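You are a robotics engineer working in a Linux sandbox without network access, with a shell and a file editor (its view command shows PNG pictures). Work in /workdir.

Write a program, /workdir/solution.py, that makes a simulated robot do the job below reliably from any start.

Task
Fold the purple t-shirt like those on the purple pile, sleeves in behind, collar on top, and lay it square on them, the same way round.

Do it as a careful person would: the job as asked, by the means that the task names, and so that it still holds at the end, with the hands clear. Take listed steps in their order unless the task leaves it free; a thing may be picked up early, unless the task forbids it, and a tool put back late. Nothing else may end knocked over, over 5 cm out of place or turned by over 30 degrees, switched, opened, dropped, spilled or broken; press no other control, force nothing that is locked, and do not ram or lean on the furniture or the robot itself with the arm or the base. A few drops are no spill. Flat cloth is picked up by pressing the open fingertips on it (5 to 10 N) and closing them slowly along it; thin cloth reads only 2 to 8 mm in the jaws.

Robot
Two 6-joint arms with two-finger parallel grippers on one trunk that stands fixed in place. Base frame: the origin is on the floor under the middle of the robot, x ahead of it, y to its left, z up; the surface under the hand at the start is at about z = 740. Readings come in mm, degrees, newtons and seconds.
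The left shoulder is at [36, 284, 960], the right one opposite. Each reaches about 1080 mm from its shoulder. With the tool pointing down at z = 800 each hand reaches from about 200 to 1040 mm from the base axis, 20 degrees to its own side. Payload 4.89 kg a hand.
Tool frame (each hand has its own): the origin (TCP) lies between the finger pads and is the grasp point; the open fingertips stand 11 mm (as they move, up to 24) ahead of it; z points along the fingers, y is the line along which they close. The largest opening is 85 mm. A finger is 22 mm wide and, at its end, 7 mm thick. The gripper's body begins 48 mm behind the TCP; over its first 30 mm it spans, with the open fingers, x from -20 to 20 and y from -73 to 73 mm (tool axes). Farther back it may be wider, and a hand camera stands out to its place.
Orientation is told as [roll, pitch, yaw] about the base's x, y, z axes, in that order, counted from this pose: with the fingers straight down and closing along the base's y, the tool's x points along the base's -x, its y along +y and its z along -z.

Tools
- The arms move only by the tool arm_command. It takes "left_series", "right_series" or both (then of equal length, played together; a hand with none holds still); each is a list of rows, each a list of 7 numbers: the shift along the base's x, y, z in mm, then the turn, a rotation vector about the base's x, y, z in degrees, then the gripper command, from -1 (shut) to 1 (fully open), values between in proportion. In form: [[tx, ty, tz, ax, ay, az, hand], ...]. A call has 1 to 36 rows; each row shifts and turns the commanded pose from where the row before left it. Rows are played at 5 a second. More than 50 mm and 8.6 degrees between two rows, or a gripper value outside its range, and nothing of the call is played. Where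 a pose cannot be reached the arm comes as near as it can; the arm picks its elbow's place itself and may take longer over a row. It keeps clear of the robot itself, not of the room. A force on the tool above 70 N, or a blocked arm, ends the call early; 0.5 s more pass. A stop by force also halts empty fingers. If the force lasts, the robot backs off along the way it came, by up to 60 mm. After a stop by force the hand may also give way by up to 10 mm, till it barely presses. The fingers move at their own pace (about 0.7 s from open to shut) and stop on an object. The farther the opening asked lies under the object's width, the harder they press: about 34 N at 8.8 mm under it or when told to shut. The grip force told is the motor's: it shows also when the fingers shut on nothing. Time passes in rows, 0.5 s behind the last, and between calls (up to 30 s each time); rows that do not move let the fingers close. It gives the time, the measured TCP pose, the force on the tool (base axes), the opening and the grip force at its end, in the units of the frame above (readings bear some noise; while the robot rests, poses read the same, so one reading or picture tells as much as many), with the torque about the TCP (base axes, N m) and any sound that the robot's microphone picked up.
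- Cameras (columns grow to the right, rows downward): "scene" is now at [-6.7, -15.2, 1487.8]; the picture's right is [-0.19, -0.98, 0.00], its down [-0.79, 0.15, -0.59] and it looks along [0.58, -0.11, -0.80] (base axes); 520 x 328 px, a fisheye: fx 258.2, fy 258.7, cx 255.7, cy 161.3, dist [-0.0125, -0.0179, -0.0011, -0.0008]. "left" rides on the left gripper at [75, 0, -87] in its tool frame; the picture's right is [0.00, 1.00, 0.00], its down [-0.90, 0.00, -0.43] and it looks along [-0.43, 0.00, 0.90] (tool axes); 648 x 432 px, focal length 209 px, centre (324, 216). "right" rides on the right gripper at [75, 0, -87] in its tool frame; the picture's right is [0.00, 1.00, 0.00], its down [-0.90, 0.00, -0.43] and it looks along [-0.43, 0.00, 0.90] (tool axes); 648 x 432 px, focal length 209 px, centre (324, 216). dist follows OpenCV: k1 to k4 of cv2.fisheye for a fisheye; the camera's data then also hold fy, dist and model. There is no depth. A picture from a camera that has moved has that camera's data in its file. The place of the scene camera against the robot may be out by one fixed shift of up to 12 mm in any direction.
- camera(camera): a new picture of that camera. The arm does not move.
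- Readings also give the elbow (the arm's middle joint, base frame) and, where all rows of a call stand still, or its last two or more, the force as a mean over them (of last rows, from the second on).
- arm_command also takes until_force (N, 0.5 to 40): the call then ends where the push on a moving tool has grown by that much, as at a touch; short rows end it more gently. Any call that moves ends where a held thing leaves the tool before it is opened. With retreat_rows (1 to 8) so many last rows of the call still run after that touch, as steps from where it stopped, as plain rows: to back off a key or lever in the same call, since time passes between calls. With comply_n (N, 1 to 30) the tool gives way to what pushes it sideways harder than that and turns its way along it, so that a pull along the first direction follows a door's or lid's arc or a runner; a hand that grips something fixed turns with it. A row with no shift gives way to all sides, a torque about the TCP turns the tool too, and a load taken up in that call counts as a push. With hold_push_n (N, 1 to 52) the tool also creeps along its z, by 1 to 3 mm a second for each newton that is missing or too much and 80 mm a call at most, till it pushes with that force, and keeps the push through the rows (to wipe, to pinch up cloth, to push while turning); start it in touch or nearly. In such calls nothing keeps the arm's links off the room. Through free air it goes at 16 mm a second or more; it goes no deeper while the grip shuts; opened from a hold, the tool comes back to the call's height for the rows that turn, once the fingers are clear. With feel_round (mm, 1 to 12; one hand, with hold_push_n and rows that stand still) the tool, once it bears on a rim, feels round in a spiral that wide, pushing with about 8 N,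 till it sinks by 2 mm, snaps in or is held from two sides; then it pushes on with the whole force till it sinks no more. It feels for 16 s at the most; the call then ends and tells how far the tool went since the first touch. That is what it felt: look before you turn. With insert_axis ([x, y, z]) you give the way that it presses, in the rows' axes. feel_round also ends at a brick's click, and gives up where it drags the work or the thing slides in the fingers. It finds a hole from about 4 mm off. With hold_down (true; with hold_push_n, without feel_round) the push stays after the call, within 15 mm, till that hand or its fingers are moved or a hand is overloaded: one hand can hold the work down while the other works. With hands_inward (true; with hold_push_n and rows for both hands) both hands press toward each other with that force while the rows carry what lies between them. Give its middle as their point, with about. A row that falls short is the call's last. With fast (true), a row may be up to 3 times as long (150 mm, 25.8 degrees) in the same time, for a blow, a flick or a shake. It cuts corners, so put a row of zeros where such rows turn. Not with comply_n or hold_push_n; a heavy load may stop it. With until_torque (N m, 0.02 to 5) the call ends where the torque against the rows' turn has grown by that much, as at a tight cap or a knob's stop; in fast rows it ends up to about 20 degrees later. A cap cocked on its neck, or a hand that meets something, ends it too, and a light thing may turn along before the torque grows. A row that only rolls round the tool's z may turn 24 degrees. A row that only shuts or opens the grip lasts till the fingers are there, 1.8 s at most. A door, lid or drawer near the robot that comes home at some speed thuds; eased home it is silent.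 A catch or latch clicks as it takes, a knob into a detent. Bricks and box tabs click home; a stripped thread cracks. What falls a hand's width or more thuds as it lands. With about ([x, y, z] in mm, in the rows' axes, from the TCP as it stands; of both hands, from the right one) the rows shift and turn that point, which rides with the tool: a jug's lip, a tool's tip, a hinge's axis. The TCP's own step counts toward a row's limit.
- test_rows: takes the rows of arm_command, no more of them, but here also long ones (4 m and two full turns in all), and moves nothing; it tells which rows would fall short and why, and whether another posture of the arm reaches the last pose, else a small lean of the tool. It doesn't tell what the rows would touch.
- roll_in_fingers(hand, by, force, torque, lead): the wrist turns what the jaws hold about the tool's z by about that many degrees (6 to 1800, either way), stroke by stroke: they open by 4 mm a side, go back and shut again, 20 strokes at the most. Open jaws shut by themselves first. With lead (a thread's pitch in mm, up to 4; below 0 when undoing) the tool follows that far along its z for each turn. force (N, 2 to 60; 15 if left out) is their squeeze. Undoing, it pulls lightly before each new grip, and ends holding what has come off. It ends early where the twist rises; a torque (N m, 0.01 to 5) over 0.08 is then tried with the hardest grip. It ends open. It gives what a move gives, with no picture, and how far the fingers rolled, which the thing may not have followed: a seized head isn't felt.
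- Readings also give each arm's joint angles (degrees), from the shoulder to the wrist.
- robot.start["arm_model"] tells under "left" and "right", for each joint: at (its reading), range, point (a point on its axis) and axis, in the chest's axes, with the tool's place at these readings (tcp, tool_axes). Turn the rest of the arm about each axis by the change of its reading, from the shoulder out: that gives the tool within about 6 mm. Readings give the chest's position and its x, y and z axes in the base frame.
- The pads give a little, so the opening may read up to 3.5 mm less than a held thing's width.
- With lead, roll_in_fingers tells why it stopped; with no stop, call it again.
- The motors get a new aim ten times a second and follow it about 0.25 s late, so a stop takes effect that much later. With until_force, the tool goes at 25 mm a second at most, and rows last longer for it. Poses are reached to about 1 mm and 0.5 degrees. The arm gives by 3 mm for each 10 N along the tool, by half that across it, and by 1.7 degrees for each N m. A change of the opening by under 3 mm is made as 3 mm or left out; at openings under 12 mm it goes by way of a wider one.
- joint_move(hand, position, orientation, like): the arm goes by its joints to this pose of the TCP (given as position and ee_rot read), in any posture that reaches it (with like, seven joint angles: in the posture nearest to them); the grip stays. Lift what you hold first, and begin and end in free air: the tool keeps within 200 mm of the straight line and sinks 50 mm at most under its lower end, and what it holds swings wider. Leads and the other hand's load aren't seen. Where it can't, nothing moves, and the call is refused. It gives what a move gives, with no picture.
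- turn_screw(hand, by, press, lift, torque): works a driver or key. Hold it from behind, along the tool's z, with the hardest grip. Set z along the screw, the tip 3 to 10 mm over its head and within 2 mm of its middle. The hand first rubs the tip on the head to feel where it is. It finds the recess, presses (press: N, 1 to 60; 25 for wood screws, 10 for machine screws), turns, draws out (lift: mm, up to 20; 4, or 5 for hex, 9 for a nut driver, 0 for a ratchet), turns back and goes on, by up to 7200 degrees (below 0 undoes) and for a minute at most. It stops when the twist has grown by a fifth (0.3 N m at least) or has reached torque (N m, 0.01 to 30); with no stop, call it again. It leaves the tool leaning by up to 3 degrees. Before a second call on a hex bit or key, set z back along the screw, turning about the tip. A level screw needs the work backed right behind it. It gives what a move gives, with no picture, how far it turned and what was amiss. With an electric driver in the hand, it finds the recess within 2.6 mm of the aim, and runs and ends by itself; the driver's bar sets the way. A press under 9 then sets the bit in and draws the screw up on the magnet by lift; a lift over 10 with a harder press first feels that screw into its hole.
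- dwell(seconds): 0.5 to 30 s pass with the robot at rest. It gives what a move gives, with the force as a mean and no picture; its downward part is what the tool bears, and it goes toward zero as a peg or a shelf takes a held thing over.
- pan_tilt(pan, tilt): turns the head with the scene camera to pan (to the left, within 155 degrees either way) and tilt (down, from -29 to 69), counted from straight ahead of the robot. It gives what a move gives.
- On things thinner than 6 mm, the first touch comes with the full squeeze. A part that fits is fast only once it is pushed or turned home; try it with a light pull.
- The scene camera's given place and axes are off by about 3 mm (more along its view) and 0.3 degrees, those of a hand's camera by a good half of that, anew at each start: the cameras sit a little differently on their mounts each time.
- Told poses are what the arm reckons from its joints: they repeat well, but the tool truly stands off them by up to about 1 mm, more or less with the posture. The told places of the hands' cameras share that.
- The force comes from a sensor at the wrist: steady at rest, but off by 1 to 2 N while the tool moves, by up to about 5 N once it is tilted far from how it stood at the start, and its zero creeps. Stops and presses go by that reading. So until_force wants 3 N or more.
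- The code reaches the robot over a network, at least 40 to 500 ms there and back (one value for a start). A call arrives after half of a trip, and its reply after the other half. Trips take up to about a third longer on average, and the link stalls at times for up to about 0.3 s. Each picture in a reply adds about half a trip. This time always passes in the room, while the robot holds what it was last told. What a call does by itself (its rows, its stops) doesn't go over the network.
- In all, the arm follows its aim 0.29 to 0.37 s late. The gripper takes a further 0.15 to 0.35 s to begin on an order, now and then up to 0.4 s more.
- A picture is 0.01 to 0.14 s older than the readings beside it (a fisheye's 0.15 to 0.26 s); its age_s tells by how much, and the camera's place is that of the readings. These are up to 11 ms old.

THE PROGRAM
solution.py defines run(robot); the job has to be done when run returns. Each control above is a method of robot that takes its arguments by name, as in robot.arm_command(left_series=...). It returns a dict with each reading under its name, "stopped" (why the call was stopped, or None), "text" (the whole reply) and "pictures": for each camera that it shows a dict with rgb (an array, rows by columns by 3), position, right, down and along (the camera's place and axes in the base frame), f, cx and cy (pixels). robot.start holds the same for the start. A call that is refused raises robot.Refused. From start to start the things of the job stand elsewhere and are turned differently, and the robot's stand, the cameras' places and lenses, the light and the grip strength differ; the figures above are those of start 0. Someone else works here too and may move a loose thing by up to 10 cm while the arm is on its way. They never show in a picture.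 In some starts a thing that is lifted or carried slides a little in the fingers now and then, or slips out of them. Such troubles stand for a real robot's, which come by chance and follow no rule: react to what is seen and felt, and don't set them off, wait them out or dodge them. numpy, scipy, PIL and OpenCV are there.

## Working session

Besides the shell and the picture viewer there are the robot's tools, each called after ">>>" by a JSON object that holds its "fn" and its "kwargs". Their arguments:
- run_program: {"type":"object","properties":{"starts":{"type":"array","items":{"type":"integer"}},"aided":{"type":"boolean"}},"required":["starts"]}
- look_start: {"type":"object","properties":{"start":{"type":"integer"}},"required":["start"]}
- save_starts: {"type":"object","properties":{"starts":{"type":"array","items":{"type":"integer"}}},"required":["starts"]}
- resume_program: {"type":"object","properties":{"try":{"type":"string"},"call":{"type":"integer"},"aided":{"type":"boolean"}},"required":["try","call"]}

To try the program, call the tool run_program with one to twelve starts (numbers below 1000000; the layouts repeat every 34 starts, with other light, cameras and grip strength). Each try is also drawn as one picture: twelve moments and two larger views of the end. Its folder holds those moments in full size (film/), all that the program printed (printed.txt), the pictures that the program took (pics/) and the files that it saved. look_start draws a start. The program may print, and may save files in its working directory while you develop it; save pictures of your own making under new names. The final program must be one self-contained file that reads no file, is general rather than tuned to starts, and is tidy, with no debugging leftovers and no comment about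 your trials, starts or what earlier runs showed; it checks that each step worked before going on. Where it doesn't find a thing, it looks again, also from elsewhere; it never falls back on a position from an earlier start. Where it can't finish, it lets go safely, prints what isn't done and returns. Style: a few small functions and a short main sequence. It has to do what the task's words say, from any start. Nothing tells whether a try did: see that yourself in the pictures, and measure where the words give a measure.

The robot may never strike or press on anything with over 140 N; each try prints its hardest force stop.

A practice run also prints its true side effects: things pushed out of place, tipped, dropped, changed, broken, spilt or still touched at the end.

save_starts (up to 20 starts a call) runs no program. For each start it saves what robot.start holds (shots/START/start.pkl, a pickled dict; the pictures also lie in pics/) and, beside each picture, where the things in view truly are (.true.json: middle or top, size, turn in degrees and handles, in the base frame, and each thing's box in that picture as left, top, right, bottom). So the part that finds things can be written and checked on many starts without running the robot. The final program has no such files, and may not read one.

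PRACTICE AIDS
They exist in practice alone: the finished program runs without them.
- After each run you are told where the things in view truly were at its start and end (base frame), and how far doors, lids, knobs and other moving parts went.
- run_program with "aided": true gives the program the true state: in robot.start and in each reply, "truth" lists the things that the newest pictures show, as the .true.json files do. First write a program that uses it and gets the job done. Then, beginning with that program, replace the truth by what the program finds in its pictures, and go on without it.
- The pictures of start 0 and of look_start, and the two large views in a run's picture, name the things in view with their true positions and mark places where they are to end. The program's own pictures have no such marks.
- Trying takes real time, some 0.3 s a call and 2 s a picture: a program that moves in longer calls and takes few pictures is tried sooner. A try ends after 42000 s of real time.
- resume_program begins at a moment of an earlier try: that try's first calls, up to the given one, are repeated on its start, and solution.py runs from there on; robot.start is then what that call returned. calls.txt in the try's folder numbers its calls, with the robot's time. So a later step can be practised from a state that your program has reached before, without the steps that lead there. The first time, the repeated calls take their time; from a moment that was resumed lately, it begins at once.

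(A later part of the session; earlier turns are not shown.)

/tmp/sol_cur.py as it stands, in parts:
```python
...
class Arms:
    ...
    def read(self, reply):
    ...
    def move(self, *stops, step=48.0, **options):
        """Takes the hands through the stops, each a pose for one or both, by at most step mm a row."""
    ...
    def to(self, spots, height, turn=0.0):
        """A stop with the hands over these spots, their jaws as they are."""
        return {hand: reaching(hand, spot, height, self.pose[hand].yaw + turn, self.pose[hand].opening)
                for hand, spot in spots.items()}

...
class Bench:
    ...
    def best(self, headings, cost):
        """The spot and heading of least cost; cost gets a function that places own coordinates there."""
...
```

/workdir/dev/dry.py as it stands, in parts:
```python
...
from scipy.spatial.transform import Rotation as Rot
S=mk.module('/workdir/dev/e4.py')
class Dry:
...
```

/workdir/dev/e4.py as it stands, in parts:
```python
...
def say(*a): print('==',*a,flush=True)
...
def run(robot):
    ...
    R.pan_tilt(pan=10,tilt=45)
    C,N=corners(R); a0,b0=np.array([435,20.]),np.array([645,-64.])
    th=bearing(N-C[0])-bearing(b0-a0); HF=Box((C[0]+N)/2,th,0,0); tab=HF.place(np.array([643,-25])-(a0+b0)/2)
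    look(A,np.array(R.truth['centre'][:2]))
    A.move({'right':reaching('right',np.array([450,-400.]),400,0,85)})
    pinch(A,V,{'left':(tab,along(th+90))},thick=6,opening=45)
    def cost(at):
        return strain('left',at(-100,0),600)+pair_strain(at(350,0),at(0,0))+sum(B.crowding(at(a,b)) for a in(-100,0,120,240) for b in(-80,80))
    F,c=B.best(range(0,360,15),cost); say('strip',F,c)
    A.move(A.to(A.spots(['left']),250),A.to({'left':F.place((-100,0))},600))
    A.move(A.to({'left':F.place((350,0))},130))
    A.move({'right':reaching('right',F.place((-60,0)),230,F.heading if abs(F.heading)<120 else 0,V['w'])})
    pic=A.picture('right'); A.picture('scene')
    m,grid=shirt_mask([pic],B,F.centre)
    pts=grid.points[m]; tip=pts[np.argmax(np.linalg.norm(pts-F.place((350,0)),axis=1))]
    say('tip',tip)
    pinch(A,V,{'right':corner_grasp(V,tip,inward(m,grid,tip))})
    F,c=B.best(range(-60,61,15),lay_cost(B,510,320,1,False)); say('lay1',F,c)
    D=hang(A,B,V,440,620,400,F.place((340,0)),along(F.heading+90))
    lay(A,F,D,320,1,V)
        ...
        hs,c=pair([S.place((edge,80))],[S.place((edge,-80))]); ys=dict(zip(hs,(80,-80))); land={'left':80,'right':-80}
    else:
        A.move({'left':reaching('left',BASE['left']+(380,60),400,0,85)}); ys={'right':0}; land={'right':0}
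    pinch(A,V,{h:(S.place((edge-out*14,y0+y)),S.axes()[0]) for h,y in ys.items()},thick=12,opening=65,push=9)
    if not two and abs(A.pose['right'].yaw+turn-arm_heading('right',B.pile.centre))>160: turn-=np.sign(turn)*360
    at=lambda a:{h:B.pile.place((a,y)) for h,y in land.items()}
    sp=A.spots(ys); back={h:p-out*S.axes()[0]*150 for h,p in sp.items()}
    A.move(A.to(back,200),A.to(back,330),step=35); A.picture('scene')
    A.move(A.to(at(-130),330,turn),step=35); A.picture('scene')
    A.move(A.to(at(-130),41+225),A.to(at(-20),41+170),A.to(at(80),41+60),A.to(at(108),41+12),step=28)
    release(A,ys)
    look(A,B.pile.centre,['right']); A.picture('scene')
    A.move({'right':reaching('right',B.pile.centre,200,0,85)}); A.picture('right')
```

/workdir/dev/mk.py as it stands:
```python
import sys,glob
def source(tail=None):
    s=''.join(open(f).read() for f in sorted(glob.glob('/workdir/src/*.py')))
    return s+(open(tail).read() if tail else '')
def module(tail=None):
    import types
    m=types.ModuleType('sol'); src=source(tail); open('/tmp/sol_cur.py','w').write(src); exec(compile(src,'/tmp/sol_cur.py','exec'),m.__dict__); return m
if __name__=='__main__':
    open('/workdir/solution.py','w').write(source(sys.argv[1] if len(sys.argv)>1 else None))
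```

```bash
cd /workdir; python3 - <<'E'
s=open('dev/e4.py').read()
s=s.replace("F,c=B.best(range(0,360,15),cost); say('strip',F,c)","F,c=B.best(range(60,120,15),cost); say('strip',F,c)")
s=s.replace("A.move(A.to(at(-130),330,turn),step=35)","A.move(A.to(at(-122),330,turn),step=35)").replace("A.to(at(-130),41+225)","A.to(at(-122),41+225)")
s=s.replace("F.heading if abs(F.heading)<120 else 0","F.heading")
open('dev/e4.py','w').write(s)
E
for i in 0 4 7 11 17 18 21 22 24 26 30 31; do python3 dev/dry.py $i 2>&1 | grep -E "strip|Error|#7[0-9] camera right" | cut -c1-120; done; python3 dev/mk.py dev/e4.py
```

```text
== strip Box(centre=array([645.92036907, -48.9699771 ]), heading=60, length=0, width=0) 0.0
#73 camera right t=137.2 real=1 l(440 480 1162|-0 0 0|F 0 0 0|o 85.2) r(500 -445 1192|-0 -0 90|F 0 0 0|o 85.2) 
#76 camera right t=140.5 real=1 l(440 480 1162|-0 0 0|F 0 0 0|o 85.2) r(500 -315 962|-0 -0 0|F 0 0 0|o 85.2) 
== strip Box(centre=array([648.89720889,  -4.18406978]), heading=60, length=0, width=0) 0.0
#73 camera right t=138.0 real=1 l(440 480 1162|-0 0 0|F 0 0 0|o 85.2) r(482 -386 1192|0 -0 90|F 0 0 0|o 85.2) 
#76 camera right t=141.1 real=1 l(440 480 1162|-0 0 0|F 0 0 0|o 85.2) r(482 -256 962|0 -0 0|F 0 0 0|o 85.2) 
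== strip Box(centre=array([716.99778405,  35.56173761]), heading=60, length=0, width=0) 0.0
#75 camera right t=142.0 real=1 l(440 480 1162|-0 0 0|F 0 0 0|o 85.2) r(681 -404 1192|0 0 90|F 0 0 0|o 85.2) 
#78 camera right t=145.3 real=1 l(440 480 1162|-0 0 0|F 0 0 0|o 85.2) r(681 -274 962|0 0 -0|F 0 0 0|o 85.2) 
== strip Box(centre=array([702.,  -1.]), heading=60, length=0, width=0) 0.0
#77 camera right t=141.7 real=0 l(686 395 1192|-0 0 -90|F 0 0 0|o 85.1) r(681 132 1191|-12 -7 91|F 0 0 0|o 85.1) 
== strip Box(centre=array([667.93315598, -32.67155981]), heading=60, length=0, width=0) 0.0
#73 camera right t=140.8 real=1 l(440 480 1162|-0 -0 0|F 0 0 0|o 85.3) r(546 -486 1192|0 -0 90|F 0 0 0|o 85.3) 
#76 camera right t=144.1 real=1 l(440 480 1162|-0 -0 0|F 0 0 0|o 85.3) r(546 -356 962|0 -0 -0|F 0 0 0|o 85.3) 
== strip Box(centre=array([625.47082822,  -5.77147676]), heading=60, length=0, width=0) 0.0
#73 camera right t=137.0 real=1 l(440 480 1162|0 0 0|F 0 0 0|o 85.2) r(593 -441 1192|0 -0 90|F 0 0 0|o 85.2) 
#76 camera right t=140.3 real=1 l(440 480 1162|0 0 0|F 0 0 0|o 85.2) r(593 -311 962|-0 -0 -0|F 0 0 0|o 85.2) 
== strip Box(centre=array([746.7618496 ,  66.82762739]), heading=60, length=0, width=0) 0.0
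#75 camera right t=144.2 real=0 l(440 480 1162|0 0 0|F 0 0 0|o 85.3) r(591 -381 1192|-0 -0 90|F 0 0 0|o 85.3) 
#78 camera right t=147.5 real=0 l(440 480 1162|0 0 0|F 0 0 0|o 85.3) r(591 -251 962|-0 -0 0|F 0 0 0|o 85.3) 
== strip Box(centre=array([626.05483489, -66.93317315]), heading=60, length=0, width=0) 0.0
#77 camera right t=139.3 real=0 l(686 395 1192|0 0 -90|F 0 0 0|o 85.1) r(681 132 1191|-12 -7 91|F 0 0 0|o 85.1) 
== strip Box(centre=array([658., -40.]), heading=60, length=0, width=0) 0.0
#73 camera right t=137.2 real=1 l(440 480 1162|-0 -0 0|F 0 0 0|o 85.0) r(534 -491 1192|-0 -0 90|F 0 0 0|o 85.0) 
#76 camera right t=140.3 real=1 l(440 480 1162|-0 -0 0|F 0 0 0|o 85.0) r(534 -361 962|-0 -0 0|F 0 0 0|o 85.0) 
== strip Box(centre=array([664.97793491, -45.95383538]), heading=60, length=0, width=0) 0.0
#73 camera right t=140.2 real=1 l(440 480 1162|-0 -0 0|F 0 0 0|o 85.3) r(447 -382 1192|0 -0 90|F 0 0 0|o 85.3) 
#76 camera right t=143.5 real=1 l(440 480 1162|-0 -0 0|F 0 0 0|o 85.3) r(447 -252 962|-0 -0 0|F 0 0 0|o 85.3) 
== strip Box(centre=array([658.99558627, -51.54246786]), heading=60, length=0, width=0) 0.0
#75 camera right t=146.4 real=1 l(440 480 1162|-0 0 0|F 0 0 0|o 85.2) r(499 -455 1192|-0 -0 90|F 0 0 0|o 85.2) 
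#78 camera right t=149.5 real=1 l(440 480 1162|-0 0 0|F 0 0 0|o 85.2) r(499 -325 962|-0 -0 0|F 0 0 0|o 85.2) 
== strip Box(centre=array([667., -28.]), heading=60, length=0, width=0) 0.0
#77 camera right t=143.1 real=1 l(686 395 1192|-0 -0 -90|F 0 0 0|o 85.2) r(681 132 1191|-12 -7 91|F 0 0 0|o 85.2) 
```

>>> {"fn": "run_program", "kwargs": {"starts": [0,4,7,11,17,18,21,22,24,26,30,31], "aided": true}}

```text
start 0: the program ran to its end; ended at 133 s after 50 calls; force stops 0; side effects: none; picture: runs/007_start0/film.png
truly, at the start (base frame, mm): purple t-shirt middle [530.0, -15.0, 766.0], its own corners (two of the hem, then the upper outer ends) [[435.0, 20.0, 742.0], [568.0, -80.0, 742.0], [583.0, -57.0, 756.0], [497.0, 57.0, 741.0]], the middle of its top edge [645.0, -64.0, 748.0], 20% lying open; folded purple t-shirt middle [500.0, -315.0, 771.0], turned -76.0 degrees; folded purple t-shirt middle [511.0, -302.0, 750.0], turned -78.0 degrees
truly, at the end (base frame, mm): purple t-shirt middle [465.0, 216.0, 760.0], its own corners (two of the hem, then the upper outer ends) [[343.0, 201.0, 764.0], [492.0, 153.0, 752.0], [531.0, 251.0, 741.0], [603.0, 177.0, 748.0]], the middle of its top edge [550.0, 295.0, 749.0], 26% lying open
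 open 0.45 top 786.0 
#33 arm_co  t=88.3 real=3019 l(867 22 882|0 0 -77|F 0 0 -0|o 40.0) r(724 -224 883|0 0 -3|F 0 0 -1|o 40.5) 
     T 595 -69 742 | 707 -220 761 | 488 -96 741 | 330 54 741 N 298 -88 742 open 0.45 top 786.0 
#34 arm_co  t=92.0 real=3028 l(623 131 1192|0 -0 -90|F -0 0 -0|o 85.2) r(622 -130 1192|0 0 90|F 0 0 -0|o 84.8) 
     T 595 -69 742 | 707 -220 761 | 488 -96 741 | 330 54 741 N 298 -88 742 open 0.45 top 786.0 
== hem ('left', 'right') 0.08021851040986186
== pinch {'left': (array([585., -84., 740.]), 55, array([0., 0.])), 'right': (array([ 706., -202.,  740.]), 93, array([-0.,  0.]))}
#38 arm_co  t=99.3 real=3070 l(585 -83 770|-0 0 55|F 0 -0 2|o 45.2) r(706 -202 769|0 -0 93|F 0 1 1|o 44.8) 
     T 595 -69 741 | 712 -222 765 | 488 -96 741 | 330 54 741 N 298 -88 742 open 0.45 top 786.0 
#39 arm_co  t=106.5 real=3447 l(586 -84 770|-0 0 55|F 2 -1 7|o 8.8) r(706 -201 768|0 -0 93|F -3 2 7|o 7.2) 
     T 599 -70 743 | 712 -221 766 | 497 -100 741 | 330 53 741 N 309 -89 742 open 0.42 top 786.0 
#40 arm_co  t=110.4 real=3648 l(599 30 1286|0 0 10|F 0 0 -1|o 7.2) r(601 -230 1285|-0 -0 48|F 1 -0 -1|o 0.0) stopped in row 12 (right hand): the held thing left the tool; the commanded pose is now th
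     T 622 31 1256 | 611 -14 1074 | 501 5 916 | 664 -23 967 N 495 14 934 open 0.11 top 1282.0 
#41 arm_co  t=114.6 real=3764 l(600 111 1293|0 0 10|F 0 -1 -1|o 7.2) r(600 -310 1292|-0 -0 47|F 1 0 -0|o 0.0) 
     T 623 112 1263 | 617 73 1079 | 509 108 920 | 678 93 972 N 503 115 938 open 0.11 top 1288.0 
== width 420.8930371164374
== print pixels 27
== lay2 Box(centre=array([371.20723782,   2.58286491]), heading=15, length=0, width=0) 1.2066084906936299
#44 arm_co  t=122.0 real=3952 l(318 202 775|-0 -1 24|F 3 0 7|o 6.8) r(424 -197 772|-0 0 63|F 1 0 -0|o 0.0) 
     T 347 210 751 | 487 154 752 | 532 251 741 | 601 177 748 N 551 295 749 open 0.25 top 802.0 
#45 arm_co  t=124.9 real=4045 l(318 202 776|-1 -1 25|F -0 0 1|o 40.0) r(425 -196 772|-0 0 63|F 1 0 0|o 40.0) 
     T 349 198 754 | 492 153 752 | 531 251 741 | 603 177 748 N 550 295 749 open 0.26 top 802.0 
#46 arm_co  t=126.5 real=4087 l(317 202 882|-0 -0 25|F 1 0 -0|o 40.0) r(424 -196 883|-0 0 63|F 0 0 -1|o 40.0) 
     T 343 201 764 | 492 153 752 | 531 251 741 | 603 177 748 N 550 295 749 open 0.26 top 801.0 
#47 arm_co  t=130.8 real=4097 l(565 185 1192|-0 -0 -90|F -0 0 -1|o 85.2) r(565 -75 1192|0 0 90|F 1 0 -0|o 85.2) 
     T 343 201 764 | 492 153 752 | 531 251 741 | 603 177 748 N 550 295 749 open 0.26 top 801.0

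start 4: the program ran to its end; ended at 221 s after 88 calls; force stops 0; side effects: none; picture: runs/007_start4/film.png
truly, at the start (base frame, mm): purple t-shirt middle [476.0, 45.0, 766.0], its own corners (two of the hem, then the upper outer ends) [[382.0, 81.0, 742.0], [513.0, -21.0, 742.0], [529.0, 2.0, 756.0], [444.0, 116.0, 741.0]], the middle of its top edge [590.0, -6.0, 748.0], 20% lying open; folded purple t-shirt middle [482.0, -256.0, 771.0], turned -71.0 degrees; folded purple t-shirt middle [491.0, -243.0, 750.0], turned -74.0 degrees
truly, at the end (base frame, mm): purple t-shirt middle [443.0, -201.0, 787.0], its own corners (two of the hem, then the upper outer ends) [[529.0, -122.0, 754.0], [554.0, -277.0, 794.0], [433.0, -207.0, 782.0], [398.0, -157.0, 741.0]], the middle of its top edge [439.0, -123.0, 751.0], 34% lying open; folded purple t-shirt middle [482.0, -256.0, 771.0], turned -71.0 degrees; folded purple t-shirt middle [491.0, -243.0, 750.0], turned -74.0 degrees
-0 71|F -0 -1 -0|o 40.0) r(733 -110 892|0 0 72|F 0 1 -0|o 40.0) 
     T 900 86 755 | 756 -51 743 | 470 -39 768 | 582 96 754 N 437 64 749 open 0.53 top 793.0 
#72 arm_co  t=190.6 real=5061 l(646 139 1193|-0 0 -90|F -0 0 -0|o 85.2) r(645 -120 1191|-0 -0 90|F 1 1 -0|o 85.2) 
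     T 900 86 755 | 756 -51 743 | 470 -39 768 | 582 96 754 N 437 64 749 open 0.53 top 793.0 
== packet -68.72087364183652 -24.83682513439487 428.4365000701114 277.14305507577313
== turn 37.553084283376506
== pinch {'right': (array([ 815., -106.,  735.]), 71, array([0., 0.])), 'left': (array([866.,  46., 735.]), 71, array([0., 0.]))}
#75 arm_co  t=196.6 real=5088 l(866 47 773|0 -0 71|F 0 0 0|o 65.2) r(814 -105 773|0 0 72|F 1 1 -0|o 65.2) 
     T 900 86 755 | 756 -51 743 | 470 -39 768 | 582 96 754 N 437 64 749 open 0.53 top 793.0 
#76 arm_co  t=200.6 real=5228 l(866 47 766|0 0 71|F -2 0 9|o 4.0) r(814 -104 767|0 0 72|F -2 3 9|o 1.9) 
     T 911 94 754 | 784 -60 743 | 486 -51 769 | 594 98 754 N 449 53 748 open 0.55 top 794.0 
#77 arm_co  t=203.8 real=5330 l(724 96 1086|-0 0 71|F -0 -0 -1|o 4.0) r(671 -57 1087|0 0 72|F 1 1 -1|o 1.9) 
     T 751 108 1008 | 690 -38 1004 | 575 -62 762 | 678 96 787 N 554 52 747 open 0.24 top 1089.0 
#79 arm_co  t=207.8 real=5491 l(340 -219 1092|-0 -0 104|F 0 0 0|o 4.0) r(392 -372 1093|-0 -0 109|F 1 2 -0|o 1.9) 
     T 356 -192 1005 | 397 -341 1011 | 433 -208 782 | 398 -155 749 N 435 -121 755 open 0.22 top 1094.0 
#81 arm_co  t=212.1 real=5704 l(558 -146 816|-0 -0 104|F -1 0 0|o 4.0) r(611 -297 815|0 0 109|F 1 1 -0|o 1.9) 
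     T 529 -122 753 | 555 -278 796 | 433 -207 782 | 398 -157 741 N 439 -123 750 open 0.33 top 830.0 
#82 arm_co  t=213.7 real=5800 l(558 -146 816|-0 -0 104|F -0 -0 0|o 40.0) r(611 -297 816|0 0 109|F 1 1 -0|o 40.0) 
     T 530 -122 754 | 553 -278 794 | 433 -207 782 | 398 -157 741 N 439 -123 751 open 0.34 top 829.0 
#83 arm_co  t=215.1 real=5840 l(558 -146 926|-0 -0 104|F -0 0 0|o 40.0) r(610 -297 926|0 0 109|F 0 1 -1|o 40.0) 
     T 529 -122 754 | 554 -277 794 | 433 -207 782 | 398 -157 741 N 439 -123 751 open 0.34 top 829.0 
#84 arm_co  t=217.3 real=5846 l(558 -146 926|-0 -0 104|F 0 -0 0|o 40.0) r(482 -385 1192|-0 -0 90|F 1 1 -1|o 84.8) 
     T 529 -122 754 | 554 -277 794 | 433 -207 782 | 398 -157 741 N 439 -123 751 open 0.34 top 829.0 
#87 arm_co  t=221.1 real=5859 l(558 -146 926|-0 -0 104|F -0 0 0|o 40.0) r(482 -256 961|0 -0 -0|F 1 1 0|o 84.8) 
     T 529 -122 754 | 554 -277 794 | 433 -207 782 | 398 -157 741 N 439 -123 751 open 0.34 top 829.0

start 7: the program ran to its end; ended at 127 s after 53 calls; force stops 0; side effects: none; picture: runs/007_start7/film.png
truly, at the start (base frame, mm): purple t-shirt middle [630.0, 44.0, 766.0], its own corners (two of the hem, then the upper outer ends) [[568.0, 122.0, 742.0], [629.0, -32.0, 742.0], [654.0, -20.0, 756.0], [640.0, 121.0, 741.0]], the middle of its top edge [703.0, -58.0, 748.0], 20% lying open; folded purple t-shirt middle [681.0, -274.0, 771.0], turned -93.0 degrees; folded purple t-shirt middle [690.0, -274.0, 750.0], turned -96.0 degrees
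truly, at the end (base frame, mm): purple t-shirt middle [595.0, 212.0, 749.0], its own corners (two of the hem, then the upper outer ends) [[566.0, 112.0, 763.0], [564.0, 373.0, 767.0], [753.0, 260.0, 752.0], [603.0, 101.0, 741.0]], the middle of its top edge [762.0, 124.0, 745.0], 54% lying open
 open 0.47 top 787.0 
#36 arm_co  t=91.6 real=3203 l(704 333 1191|-0 0 -90|F 0 0 -1|o 85.2) r(701 71 1191|-9 -5 90|F -0 1 -0|o 85.2) 
     T 464 107 742 | 574 396 750 | 738 285 752 | 565 37 742 N 758 158 746 open 0.47 top 787.0 
== hem ('right', 'left') 0.0
== pinch {'right': (array([476., 121., 740.]), 49, array([0., 0.])), 'left': (array([565., 380., 740.]), 60, array([0., 0.]))}
#40 arm_co  t=98.0 real=3236 l(565 382 771|-0 -0 60|F -1 1 7|o 31.9) r(474 122 771|-0 -0 50|F -1 0 6|o 32.4) 
     T 463 104 742 | 575 395 744 | 738 285 752 | 565 37 742 N 758 158 747 open 0.47 top 774.0 
#41 arm_co  t=102.0 real=3521 l(564 382 774|0 -0 60|F -2 1 7|o 5.5) r(474 122 772|0 -0 50|F -1 2 7|o 2.9) 
     T 463 105 741 | 581 389 745 | 738 285 752 | 564 38 742 N 757 158 747 open 0.46 top 775.0 
#42 arm_co  t=105.2 real=3700 l(599 384 1290|-0 0 79|F 0 0 -1|o 4.8) r(595 120 1289|-9 -13 70|F 0 1 -0|o 2.9) 
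     T 597 101 1243 | 614 381 1226 | 614 332 994 | 564 168 1021 N 609 216 942 open 0.15 top 1288.0 
#43 arm_co  t=107.3 real=3775 l(600 408 1290|-0 0 79|F 0 -1 -0|o 4.8) r(596 98 1288|-7 -11 69|F -0 2 -0|o 2.9) stopped in row 3 (right hand): the force on the tool changed by as much as was asked; the 
     T 605 101 1245 | 623 393 1235 | 617 324 1001 | 551 159 1027 N 608 213 948 open 0.16 top 1287.0 
== width 307.04319124027586
#44 arm_co  t=109.9 real=3849 l(599 408 1290|-0 0 79|F -0 -1 -0|o 4.8) r(596 98 1290|-8 -11 69|F -0 2 -1|o 2.9) 
     T 605 100 1246 | 622 392 1235 | 619 323 1001 | 552 159 1028 N 606 211 948 open 0.15 top 1288.0 
== print pixels 447
== lay2 Box(centre=array([485.92010894, 254.3152703 ]), heading=-15, length=0, width=0) 6.654408126354134
#47 arm_co  t=116.9 real=4041 l(525 399 775|-0 -0 64|F 2 -1 6|o 4.3) r(447 110 773|-0 0 54|F 1 0 3|o 2.9) 
     T 562 110 766 | 544 379 765 | 754 260 752 | 604 101 741 N 760 123 746 open 0.52 top 781.0 
#48 arm_co  t=119.4 real=4116 l(524 399 776|-1 -0 64|F -0 0 0|o 40.0) r(447 110 771|-0 0 54|F 0 0 0|o 39.6) 
     T 569 112 762 | 563 373 766 | 753 260 752 | 603 101 741 N 763 124 745 open 0.52 top 780.0 
#49 arm_co  t=120.8 real=4146 l(525 399 883|0 -0 64|F -0 0 -1|o 40.4) r(448 110 882|-0 -0 54|F -0 -0 -0|o 39.6) 
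     T 566 112 763 | 564 373 767 | 753 260 752 | 603 101 741 N 762 124 745 open 0.54 top 773.0 
#50 arm_co  t=126.0 real=4165 l(678 332 1191|-0 0 -90|F -0 0 -0|o 84.8) r(677 73 1192|-5 -3 90|F 0 0 -0|o 85.2) 
     T 566 112 763 | 564 373 767 | 753 260 752 | 603 101 741 N 762 124 745 open 0.54 top 773.0

start 11: the program ran to its end; ended at 141 s after 54 calls; force stops 0; side effects: none; picture: runs/007_start11/film.png
truly, at the start (base frame, mm): purple t-shirt middle [553.0, 52.0, 766.0], its own corners (two of the hem, then the upper outer ends) [[459.0, 88.0, 742.0], [590.0, -14.0, 742.0], [606.0, 9.0, 756.0], [521.0, 124.0, 741.0]], the middle of its top edge [667.0, 2.0, 748.0], 20% lying open; folded purple t-shirt middle [498.0, -263.0, 771.0], turned -79.0 degrees; folded purple t-shirt middle [509.0, -250.0, 750.0], turned -82.0 degrees
truly, at the end (base frame, mm): purple t-shirt middle [586.0, 297.0, 758.0], its own corners (two of the hem, then the upper outer ends) [[443.0, 256.0, 744.0], [380.0, 306.0, 751.0], [695.0, 374.0, 741.0], [748.0, 260.0, 773.0]], the middle of its top edge [731.0, 319.0, 746.0], 36% lying open
85.1) 
     T 443 256 744 | 380 306 751 | 695 374 741 | 748 260 773 N 731 319 746 open 0.36 top 799.0 
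== hem ('right', 'left') 15.423869092970001
== pinch {'right': (array([448., 273., 740.]), -15, array([ 0., -0.])), 'left': (array([395., 316., 740.]), -58, array([ 0., -0.]))}
#40 arm_co  t=96.1 real=2965 l(408 311 877|-1 -2 -59|F -0 11 3|o 44.8) r(459 245 879|1 0 -5|F 1 -10 -2|o 45.2) 
     T 443 256 744 | 380 306 751 | 695 374 741 | 748 260 773 N 731 319 746 open 0.36 top 799.0 
#41 arm_co  t=98.8 real=2974 l(407 311 865|-1 -2 -60|F -1 10 -2|o 0.0) r(460 246 866|2 0 -6|F 1 -9 3|o 0.0) 
     T 443 256 744 | 380 306 751 | 695 374 741 | 748 260 773 N 731 319 746 open 0.36 top 799.0 
#42 arm_co  t=99.7 real=2978 l(406 311 873|-1 -2 -59|F -2 12 -2|o 0.0) r(460 246 873|2 0 -5|F 2 -12 2|o 0.0) 
     T 443 256 744 | 380 306 751 | 695 374 741 | 748 260 773 N 731 319 746 open 0.36 top 799.0 
#43 arm_co  t=117.4 real=3035 l(552 308 1188|1 2 -60|F 0 -0 -0|o 0.0) r(563 -20 1186|-2 -0 -6|F -0 -0 -0|o 0.0) 
     T 443 256 744 | 380 306 751 | 695 374 741 | 748 260 773 N 731 319 746 open 0.36 top 799.0 
#44 arm_co  t=123.8 real=3056 l(600 306 1292|1 2 -60|F 0 -0 -0|o 0.0) r(598 -109 1291|-2 -0 -6|F -1 0 -0|o 0.0) 
     T 443 256 744 | 380 306 751 | 695 374 741 | 748 260 773 N 731 319 746 open 0.36 top 799.0 
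== width 416.8593981892445
#45 arm_co  t=125.8 real=3064 l(600 306 1292|1 2 -60|F 0 -0 -0|o 0.0) r(598 -108 1291|-2 -0 -6|F -0 -0 0|o 0.0) 
     T 443 256 744 | 380 306 751 | 695 374 741 | 748 260 773 N 731 319 746 open 0.36 top 799.0 
== print pixels 0
== lay2 Box(centre=array([827., -26.]), heading=150, length=0, width=0) 0.9260558305021069
#48 arm_co  t=133.6 real=3092 l(929 152 773|-0 -0 -90|F 0 -0 0|o 0.0) r(725 -204 772|-0 0 -35|F -0 -0 0|o 0.0) 
     T 443 256 744 | 380 306 751 | 695 374 741 | 748 260 773 N 731 319 746 open 0.36 top 799.0 
#49 arm_co  t=135.1 real=3096 l(929 152 773|-0 -0 -90|F 1 0 0|o 40.0) r(725 -203 772|-0 0 -35|F -0 -0 0|o 40.0) 
     T 443 256 744 | 380 306 751 | 695 374 741 | 748 260 773 N 731 319 746 open 0.36 top 799.0 
#50 arm_co  t=136.4 real=3100 l(929 152 882|0 -0 -90|F 0 0 -0|o 40.0) r(725 -204 882|-0 0 -35|F -0 -0 -0|o 40.0) 
     T 443 256 744 | 380 306 751 | 695 374 741 | 748 260 773 N 731 319 746 open 0.36 top 799.0 
#51 arm_co  t=140.6 real=3110 l(653 204 1192|-0 -0 -90|F 0 0 -0|o 85.1) r(654 -56 1193|-0 0 90|F -0 -0 -0|o 85.1) 
     T 443 256 744 | 380 306 751 | 695 374 741 | 748 260 773 N 731 319 746 open 0.36 top 799.0

start 17: the program ran to its end; ended at 114 s after 50 calls; force stops 0; side effects: none; picture: runs/007_start17/film.png
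truly, at the start (base frame, mm): purple t-shirt middle [453.0, -42.0, 766.0], its own corners (two of the hem, then the upper outer ends) [[391.0, 37.0, 742.0], [452.0, -117.0, 742.0], [477.0, -105.0, 756.0], [463.0, 36.0, 741.0]], the middle of its top edge [526.0, -143.0, 748.0], 20% lying open; folded purple t-shirt middle [546.0, -356.0, 771.0], turned -86.0 degrees; folded purple t-shirt middle [557.0, -348.0, 750.0], turned -88.0 degrees
truly, at the end (base frame, mm): purple t-shirt middle [487.0, 19.0, 749.0], its own corners (two of the hem, then the upper outer ends) [[377.0, -151.0, 774.0], [311.0, 99.0, 762.0], [577.0, 237.0, 751.0], [597.0, -143.0, 758.0]], the middle of its top edge [688.0, 75.0, 742.0], 65% lying open
.59 top 779.0 
#33 arm_co  t=80.0 real=2880 l(311 92 880|0 -0 49|F 0 0 -1|o 40.0) r(378 -163 880|-0 0 158|F -0 -0 -0|o 40.5) 
     T 391 -165 762 | 329 88 746 | 607 241 746 | 585 -52 741 N 702 -4 742 open 0.59 top 780.0 
#34 arm_co  t=84.5 real=2928 l(535 146 1191|0 -0 -90|F -0 -1 -0|o 85.3) r(536 -113 1192|0 -0 90|F -0 -1 0|o 84.8) 
     T 391 -165 763 | 329 88 746 | 607 241 746 | 585 -52 741 N 702 -4 742 open 0.59 top 780.0 
== hem ('right', 'left') 0.0
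== pinch {'right': (array([ 375., -158.,  740.]), -24, array([ 0., -0.])), 'left': (array([336.,  71., 740.]), -68, array([ 0., -0.]))}
#38 arm_co  t=89.4 real=2967 l(335 71 769|-0 0 -68|F 0 0 0|o 45.2) r(373 -158 770|0 0 -25|F 0 -0 0|o 44.8) 
     T 394 -160 756 | 328 90 748 | 607 241 746 | 585 -52 741 N 702 -4 742 open 0.59 top 777.0 
#39 arm_co  t=94.0 real=3207 l(336 71 768|0 -0 -68|F -0 -1 7|o 4.3) r(374 -158 765|-0 -0 -25|F 2 -0 10|o 4.8) 
     T 390 -163 751 | 332 85 763 | 585 246 746 | 585 -52 741 N 700 -1 742 open 0.58 top 783.0 
#40 arm_co  t=97.3 real=3338 l(599 94 1290|0 0 -77|F -1 -5 -1|o 4.3) r(599 -165 1291|0 0 -34|F -1 5 -0|o 4.8) 
     T 614 -173 1276 | 597 109 1285 | 616 165 966 | 577 -119 961 N 640 1 885 open 0.13 top 1308.0 
#41 arm_co  t=98.5 real=3396 l(598 98 1291|-0 -0 -77|F -0 -6 -0|o 4.3) r(599 -169 1292|0 0 -34|F 0 6 -0|o 4.8) stopped in row 2 (right hand): the force on the tool changed by as much as was asked; the 
     T 614 -177 1277 | 596 112 1286 | 583 156 966 | 566 -130 962 N 619 5 883 open 0.11 top 1310.0 
== width 266.5186529107013
== print pixels 444
== lay2 Box(centre=array([342.94463055, -35.40255589]), heading=15, length=0, width=0) 0.38758016349162494
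#44 arm_co  t=106.2 real=3768 l(314 89 773|0 0 -63|F 2 -2 3|o 4.3) r(378 -161 771|0 -0 -19|F -0 3 1|o 4.8) 
     T 395 -165 757 | 307 102 768 | 577 237 751 | 597 -143 758 N 688 75 742 open 0.63 top 796.0 
#45 arm_co  t=108.6 real=3848 l(315 88 774|0 0 -63|F -0 1 0|o 40.5) r(377 -162 770|-0 -0 -19|F 0 0 1|o 39.6) 
     T 389 -156 761 | 307 98 764 | 577 237 751 | 597 -143 758 N 688 75 742 open 0.64 top 796.0 
#46 arm_co  t=109.9 real=3881 l(310 91 880|0 0 -62|F -0 -0 -1|o 40.5) r(377 -162 881|-0 -0 -19|F 0 0 0|o 39.6) 
     T 377 -152 774 | 311 99 762 | 577 237 751 | 597 -143 758 N 688 75 742 open 0.65 top 796.0 
#47 arm_co  t=113.6 real=3903 l(536 146 1193|0 -0 -90|F -0 -1 -0|o 85.3) r(536 -115 1191|-0 0 90|F -0 0 0|o 85.3) 
     T 377 -151 774 | 311 99 762 | 577 237 751 | 597 -143 758 N 688 75 742 open 0.65 top 796.0

start 18: the program ran to its end; ended at 221 s after 89 calls; force stops 0; side effects: none; picture: runs/007_start18/film.png
truly, at the start (base frame, mm): purple t-shirt middle [588.0, 13.0, 766.0], its own corners (two of the hem, then the upper outer ends) [[498.0, 57.0, 742.0], [619.0, -56.0, 742.0], [637.0, -35.0, 756.0], [563.0, 87.0, 741.0]], the middle of its top edge [697.0, -48.0, 748.0], 20% lying open; folded purple t-shirt middle [593.0, -311.0, 771.0], turned -89.0 degrees; folded purple t-shirt middle [602.0, -307.0, 750.0], turned -91.0 degrees
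truly, at the end (base frame, mm): purple t-shirt middle [552.0, -249.0, 790.0], its own corners (two of the hem, then the upper outer ends) [[594.0, -287.0, 783.0], [646.0, -366.0, 783.0], [459.0, -144.0, 741.0], [574.0, -198.0, 766.0]], the middle of its top edge [560.0, -162.0, 768.0], 26% lying open; folded purple t-shirt middle [593.0, -311.0, 771.0], turned -89.0 degrees; folded purple t-shirt middle [602.0, -307.0, 750.0], turned -91.0 degrees
open 0.45 top 792.0 
#72 arm_co  t=180.6 real=4753 l(542 177 1192|-0 0 -90|F 0 0 0|o 85.2) r(542 -83 1192|0 0 90|F 1 -0 -0|o 85.2) 
     T 437 -114 742 | 375 91 742 | 421 224 752 | 694 88 763 N 485 85 771 open 0.45 top 792.0 
== packet -31.229862238825692 23.20355559417139 323.1147190167514 336.9076327945736
== turn 158.0781985385296
#75 arm_co  t=184.2 real=4765 l(440 479 1162|-0 -0 0|F 0 -0 -0|o 85.2) r(542 -84 1192|0 -0 90|F 1 0 -0|o 85.2) 
     T 437 -114 742 | 375 91 742 | 421 224 752 | 694 88 763 N 485 85 771 open 0.45 top 792.0 
== pinch {'right': (array([386.,   6., 735.]), 113, array([-0.,  0.]))}
#76 arm_co  t=187.2 real=4772 l(440 479 1162|-0 0 -0|F 1 0 0|o 85.2) r(385 7 773|-0 0 113|F 1 -0 1|o 65.2) 
     T 437 -114 742 | 375 91 742 | 421 224 752 | 694 88 763 N 485 85 771 open 0.45 top 792.0 
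#77 arm_co  t=194.7 real=4969 l(440 479 1162|-0 0 -0|F 1 0 -0|o 85.2) r(387 7 766|-1 -0 113|F 1 2 10|o 5.6) 
     T 424 -122 742 | 365 82 742 | 409 217 752 | 690 85 765 N 480 79 770 open 0.43 top 794.0 
#78 arm_co  t=197.8 real=5051 l(441 479 1162|-0 0 -0|F 1 1 0|o 85.2) r(524 65 1088|0 0 113|F 1 -0 -1|o 4.8) 
     T 510 49 968 | 508 62 1022 | 448 221 741 | 681 46 749 N 591 175 772 open 0.24 top 1087.0 
#80 arm_co  t=204.2 real=5235 l(440 479 1162|-0 0 -0|F 0 0 0|o 85.2) r(470 -313 1094|-0 -0 -89|F 1 0 -0|o 4.8) 
     T 470 -261 968 | 497 -295 1032 | 466 -144 741 | 571 -202 769 N 562 -166 771 open 0.16 top 1093.0 
#82 arm_co  t=208.4 real=5423 l(440 479 1162|-0 0 -0|F -0 0 -0|o 85.2) r(701 -308 815|0 0 -89|F -0 0 1|o 4.8) 
     T 593 -287 783 | 646 -366 783 | 459 -144 741 | 574 -198 766 N 560 -162 768 open 0.25 top 845.0 
#83 arm_co  t=209.9 real=5492 l(440 479 1162|-0 0 -0|F -0 0 -0|o 85.2) r(702 -308 815|0 0 -89|F 0 0 0|o 40.0) 
     T 594 -287 783 | 646 -366 783 | 459 -144 741 | 574 -198 766 N 560 -162 768 open 0.26 top 842.0 
#84 arm_co  t=211.2 real=5537 l(441 479 1162|-0 0 -0|F 1 -0 0|o 85.2) r(701 -309 925|0 0 -89|F 1 -0 -0|o 40.0) 
     T 594 -287 783 | 646 -366 783 | 459 -144 741 | 574 -198 766 N 560 -162 768 open 0.26 top 842.0 
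#85 arm_co  t=216.8 real=5552 l(440 479 1162|-0 0 -0|F 1 0 0|o 85.2) r(593 -441 1191|-0 0 90|F 0 -0 -0|o 85.2) 
     T 594 -287 783 | 646 -366 783 | 459 -144 741 | 574 -198 766 N 560 -162 768 open 0.26 top 842.0 
#88 arm_co  t=220.4 real=5567 l(440 479 1162|-0 0 -0|F 0 0 -0|o 85.2) r(593 -311 962|-0 -0 0|F 1 -0 1|o 85.2) 
     T 594 -287 783 | 646 -366 783 | 459 -144 741 | 574 -198 766 N 560 -162 768 open 0.26 top 842.0

start 21: the program ran to its end; ended at 123 s after 54 calls; force stops 0; side effects: none; picture: runs/007_start21/film.png
truly, at the start (base frame, mm): purple t-shirt middle [534.0, -12.0, 766.0], its own corners (two of the hem, then the upper outer ends) [[444.0, 33.0, 742.0], [565.0, -81.0, 742.0], [582.0, -60.0, 756.0], [510.0, 62.0, 741.0]], the middle of its top edge [643.0, -73.0, 748.0], 20% lying open; folded purple t-shirt middle [591.0, -251.0, 771.0], turned -81.0 degrees; folded purple t-shirt middle [603.0, -240.0, 750.0], turned -84.0 degrees
truly, at the end (base frame, mm): purple t-shirt middle [429.0, 219.0, 748.0], its own corners (two of the hem, then the upper outer ends) [[530.0, -22.0, 750.0], [552.0, 12.0, 743.0], [330.0, 246.0, 707.0], [563.0, 334.0, 754.0]], the middle of its top edge [322.0, 417.0, 767.0], 47% lying open
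90|F -0 1 -0|o 85.3) 
     T 531 -22 751 | 552 11 742 | 325 252 711 | 580 343 755 N 408 415 762 open 0.48 top 776.0 
== hem ('right', 'left') 31.00595678764371
== pinch {'right': (array([519.,  -8., 740.]), -50, array([ 0., -0.])), 'left': (array([535.,  17., 740.]), -21, array([ 0., -0.]))}
#40 arm_co  t=82.5 real=2073 l(568 59 931|-1 -0 -38|F 1 18 -3|o 44.5) r(554 -31 932|1 0 -18|F 0 -18 4|o 43.9) 
     T 531 -22 751 | 552 11 742 | 325 252 711 | 580 343 755 N 408 415 762 open 0.48 top 776.0 
#41 arm_co  t=85.4 real=2081 l(567 56 920|-0 -0 -38|F -1 7 -4|o 0.0) r(555 -28 928|1 0 -18|F 2 -7 3|o 0.0) 
     T 531 -22 751 | 552 11 742 | 325 252 711 | 580 343 755 N 408 415 762 open 0.48 top 776.0 
#42 arm_co  t=86.5 real=2085 l(568 56 913|-0 -1 -38|F -2 7 5|o 0.0) r(554 -29 924|0 0 -19|F 3 -8 -5|o 0.0) 
     T 531 -22 751 | 552 11 742 | 325 252 711 | 580 343 755 N 408 415 762 open 0.48 top 776.0 
#43 arm_co  t=104.6 real=2135 l(600 148 1282|1 0 -38|F -0 0 -1|o 0.0) r(597 -260 1287|0 -0 -18|F -0 -0 1|o 0.0) 
     T 531 -22 751 | 552 11 742 | 325 252 711 | 580 343 755 N 408 415 762 open 0.48 top 776.0 
#44 arm_co  t=106.0 real=2139 l(600 150 1292|1 1 -38|F -0 0 -1|o 0.0) r(598 -267 1298|0 -0 -18|F -0 1 0|o 0.0) 
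     T 531 -22 751 | 552 11 742 | 325 252 711 | 580 343 755 N 408 415 762 open 0.48 top 776.0 
== width 417.07459289028134
#45 arm_co  t=108.3 real=2145 l(600 150 1292|1 1 -38|F -0 0 -1|o 0.0) r(598 -267 1296|0 -0 -18|F -0 -0 0|o 0.0) 
     T 531 -22 751 | 552 11 742 | 325 252 711 | 580 343 755 N 408 415 762 open 0.48 top 776.0 
== print pixels 45
== lay2 Box(centre=array([396.76649923,  68.6317113 ]), heading=15, length=0, width=0) 3.329083055817184
#48 arm_co  t=115.0 real=2181 l(344 266 773|0 0 -22|F 0 0 -0|o 0.0) r(451 -129 773|-0 0 -2|F 0 -0 0|o 0.0) 
     T 530 -22 750 | 552 12 743 | 326 249 710 | 567 333 754 N 342 420 774 open 0.48 top 782.0 
#49 arm_co  t=116.7 real=2223 l(344 266 773|-0 0 -22|F 0 0 -0|o 40.0) r(451 -128 773|-0 0 -2|F 0 0 0|o 40.0) 
     T 530 -22 750 | 552 12 743 | 328 247 708 | 563 334 754 N 321 416 766 open 0.47 top 774.0 
#50 arm_co  t=118.3 real=2260 l(344 266 883|-0 0 -22|F -0 0 -1|o 40.0) r(450 -129 883|-0 0 -2|F -0 -0 0|o 40.0) 
     T 530 -22 750 | 552 12 743 | 330 246 707 | 563 334 754 N 322 417 767 open 0.47 top 775.0 
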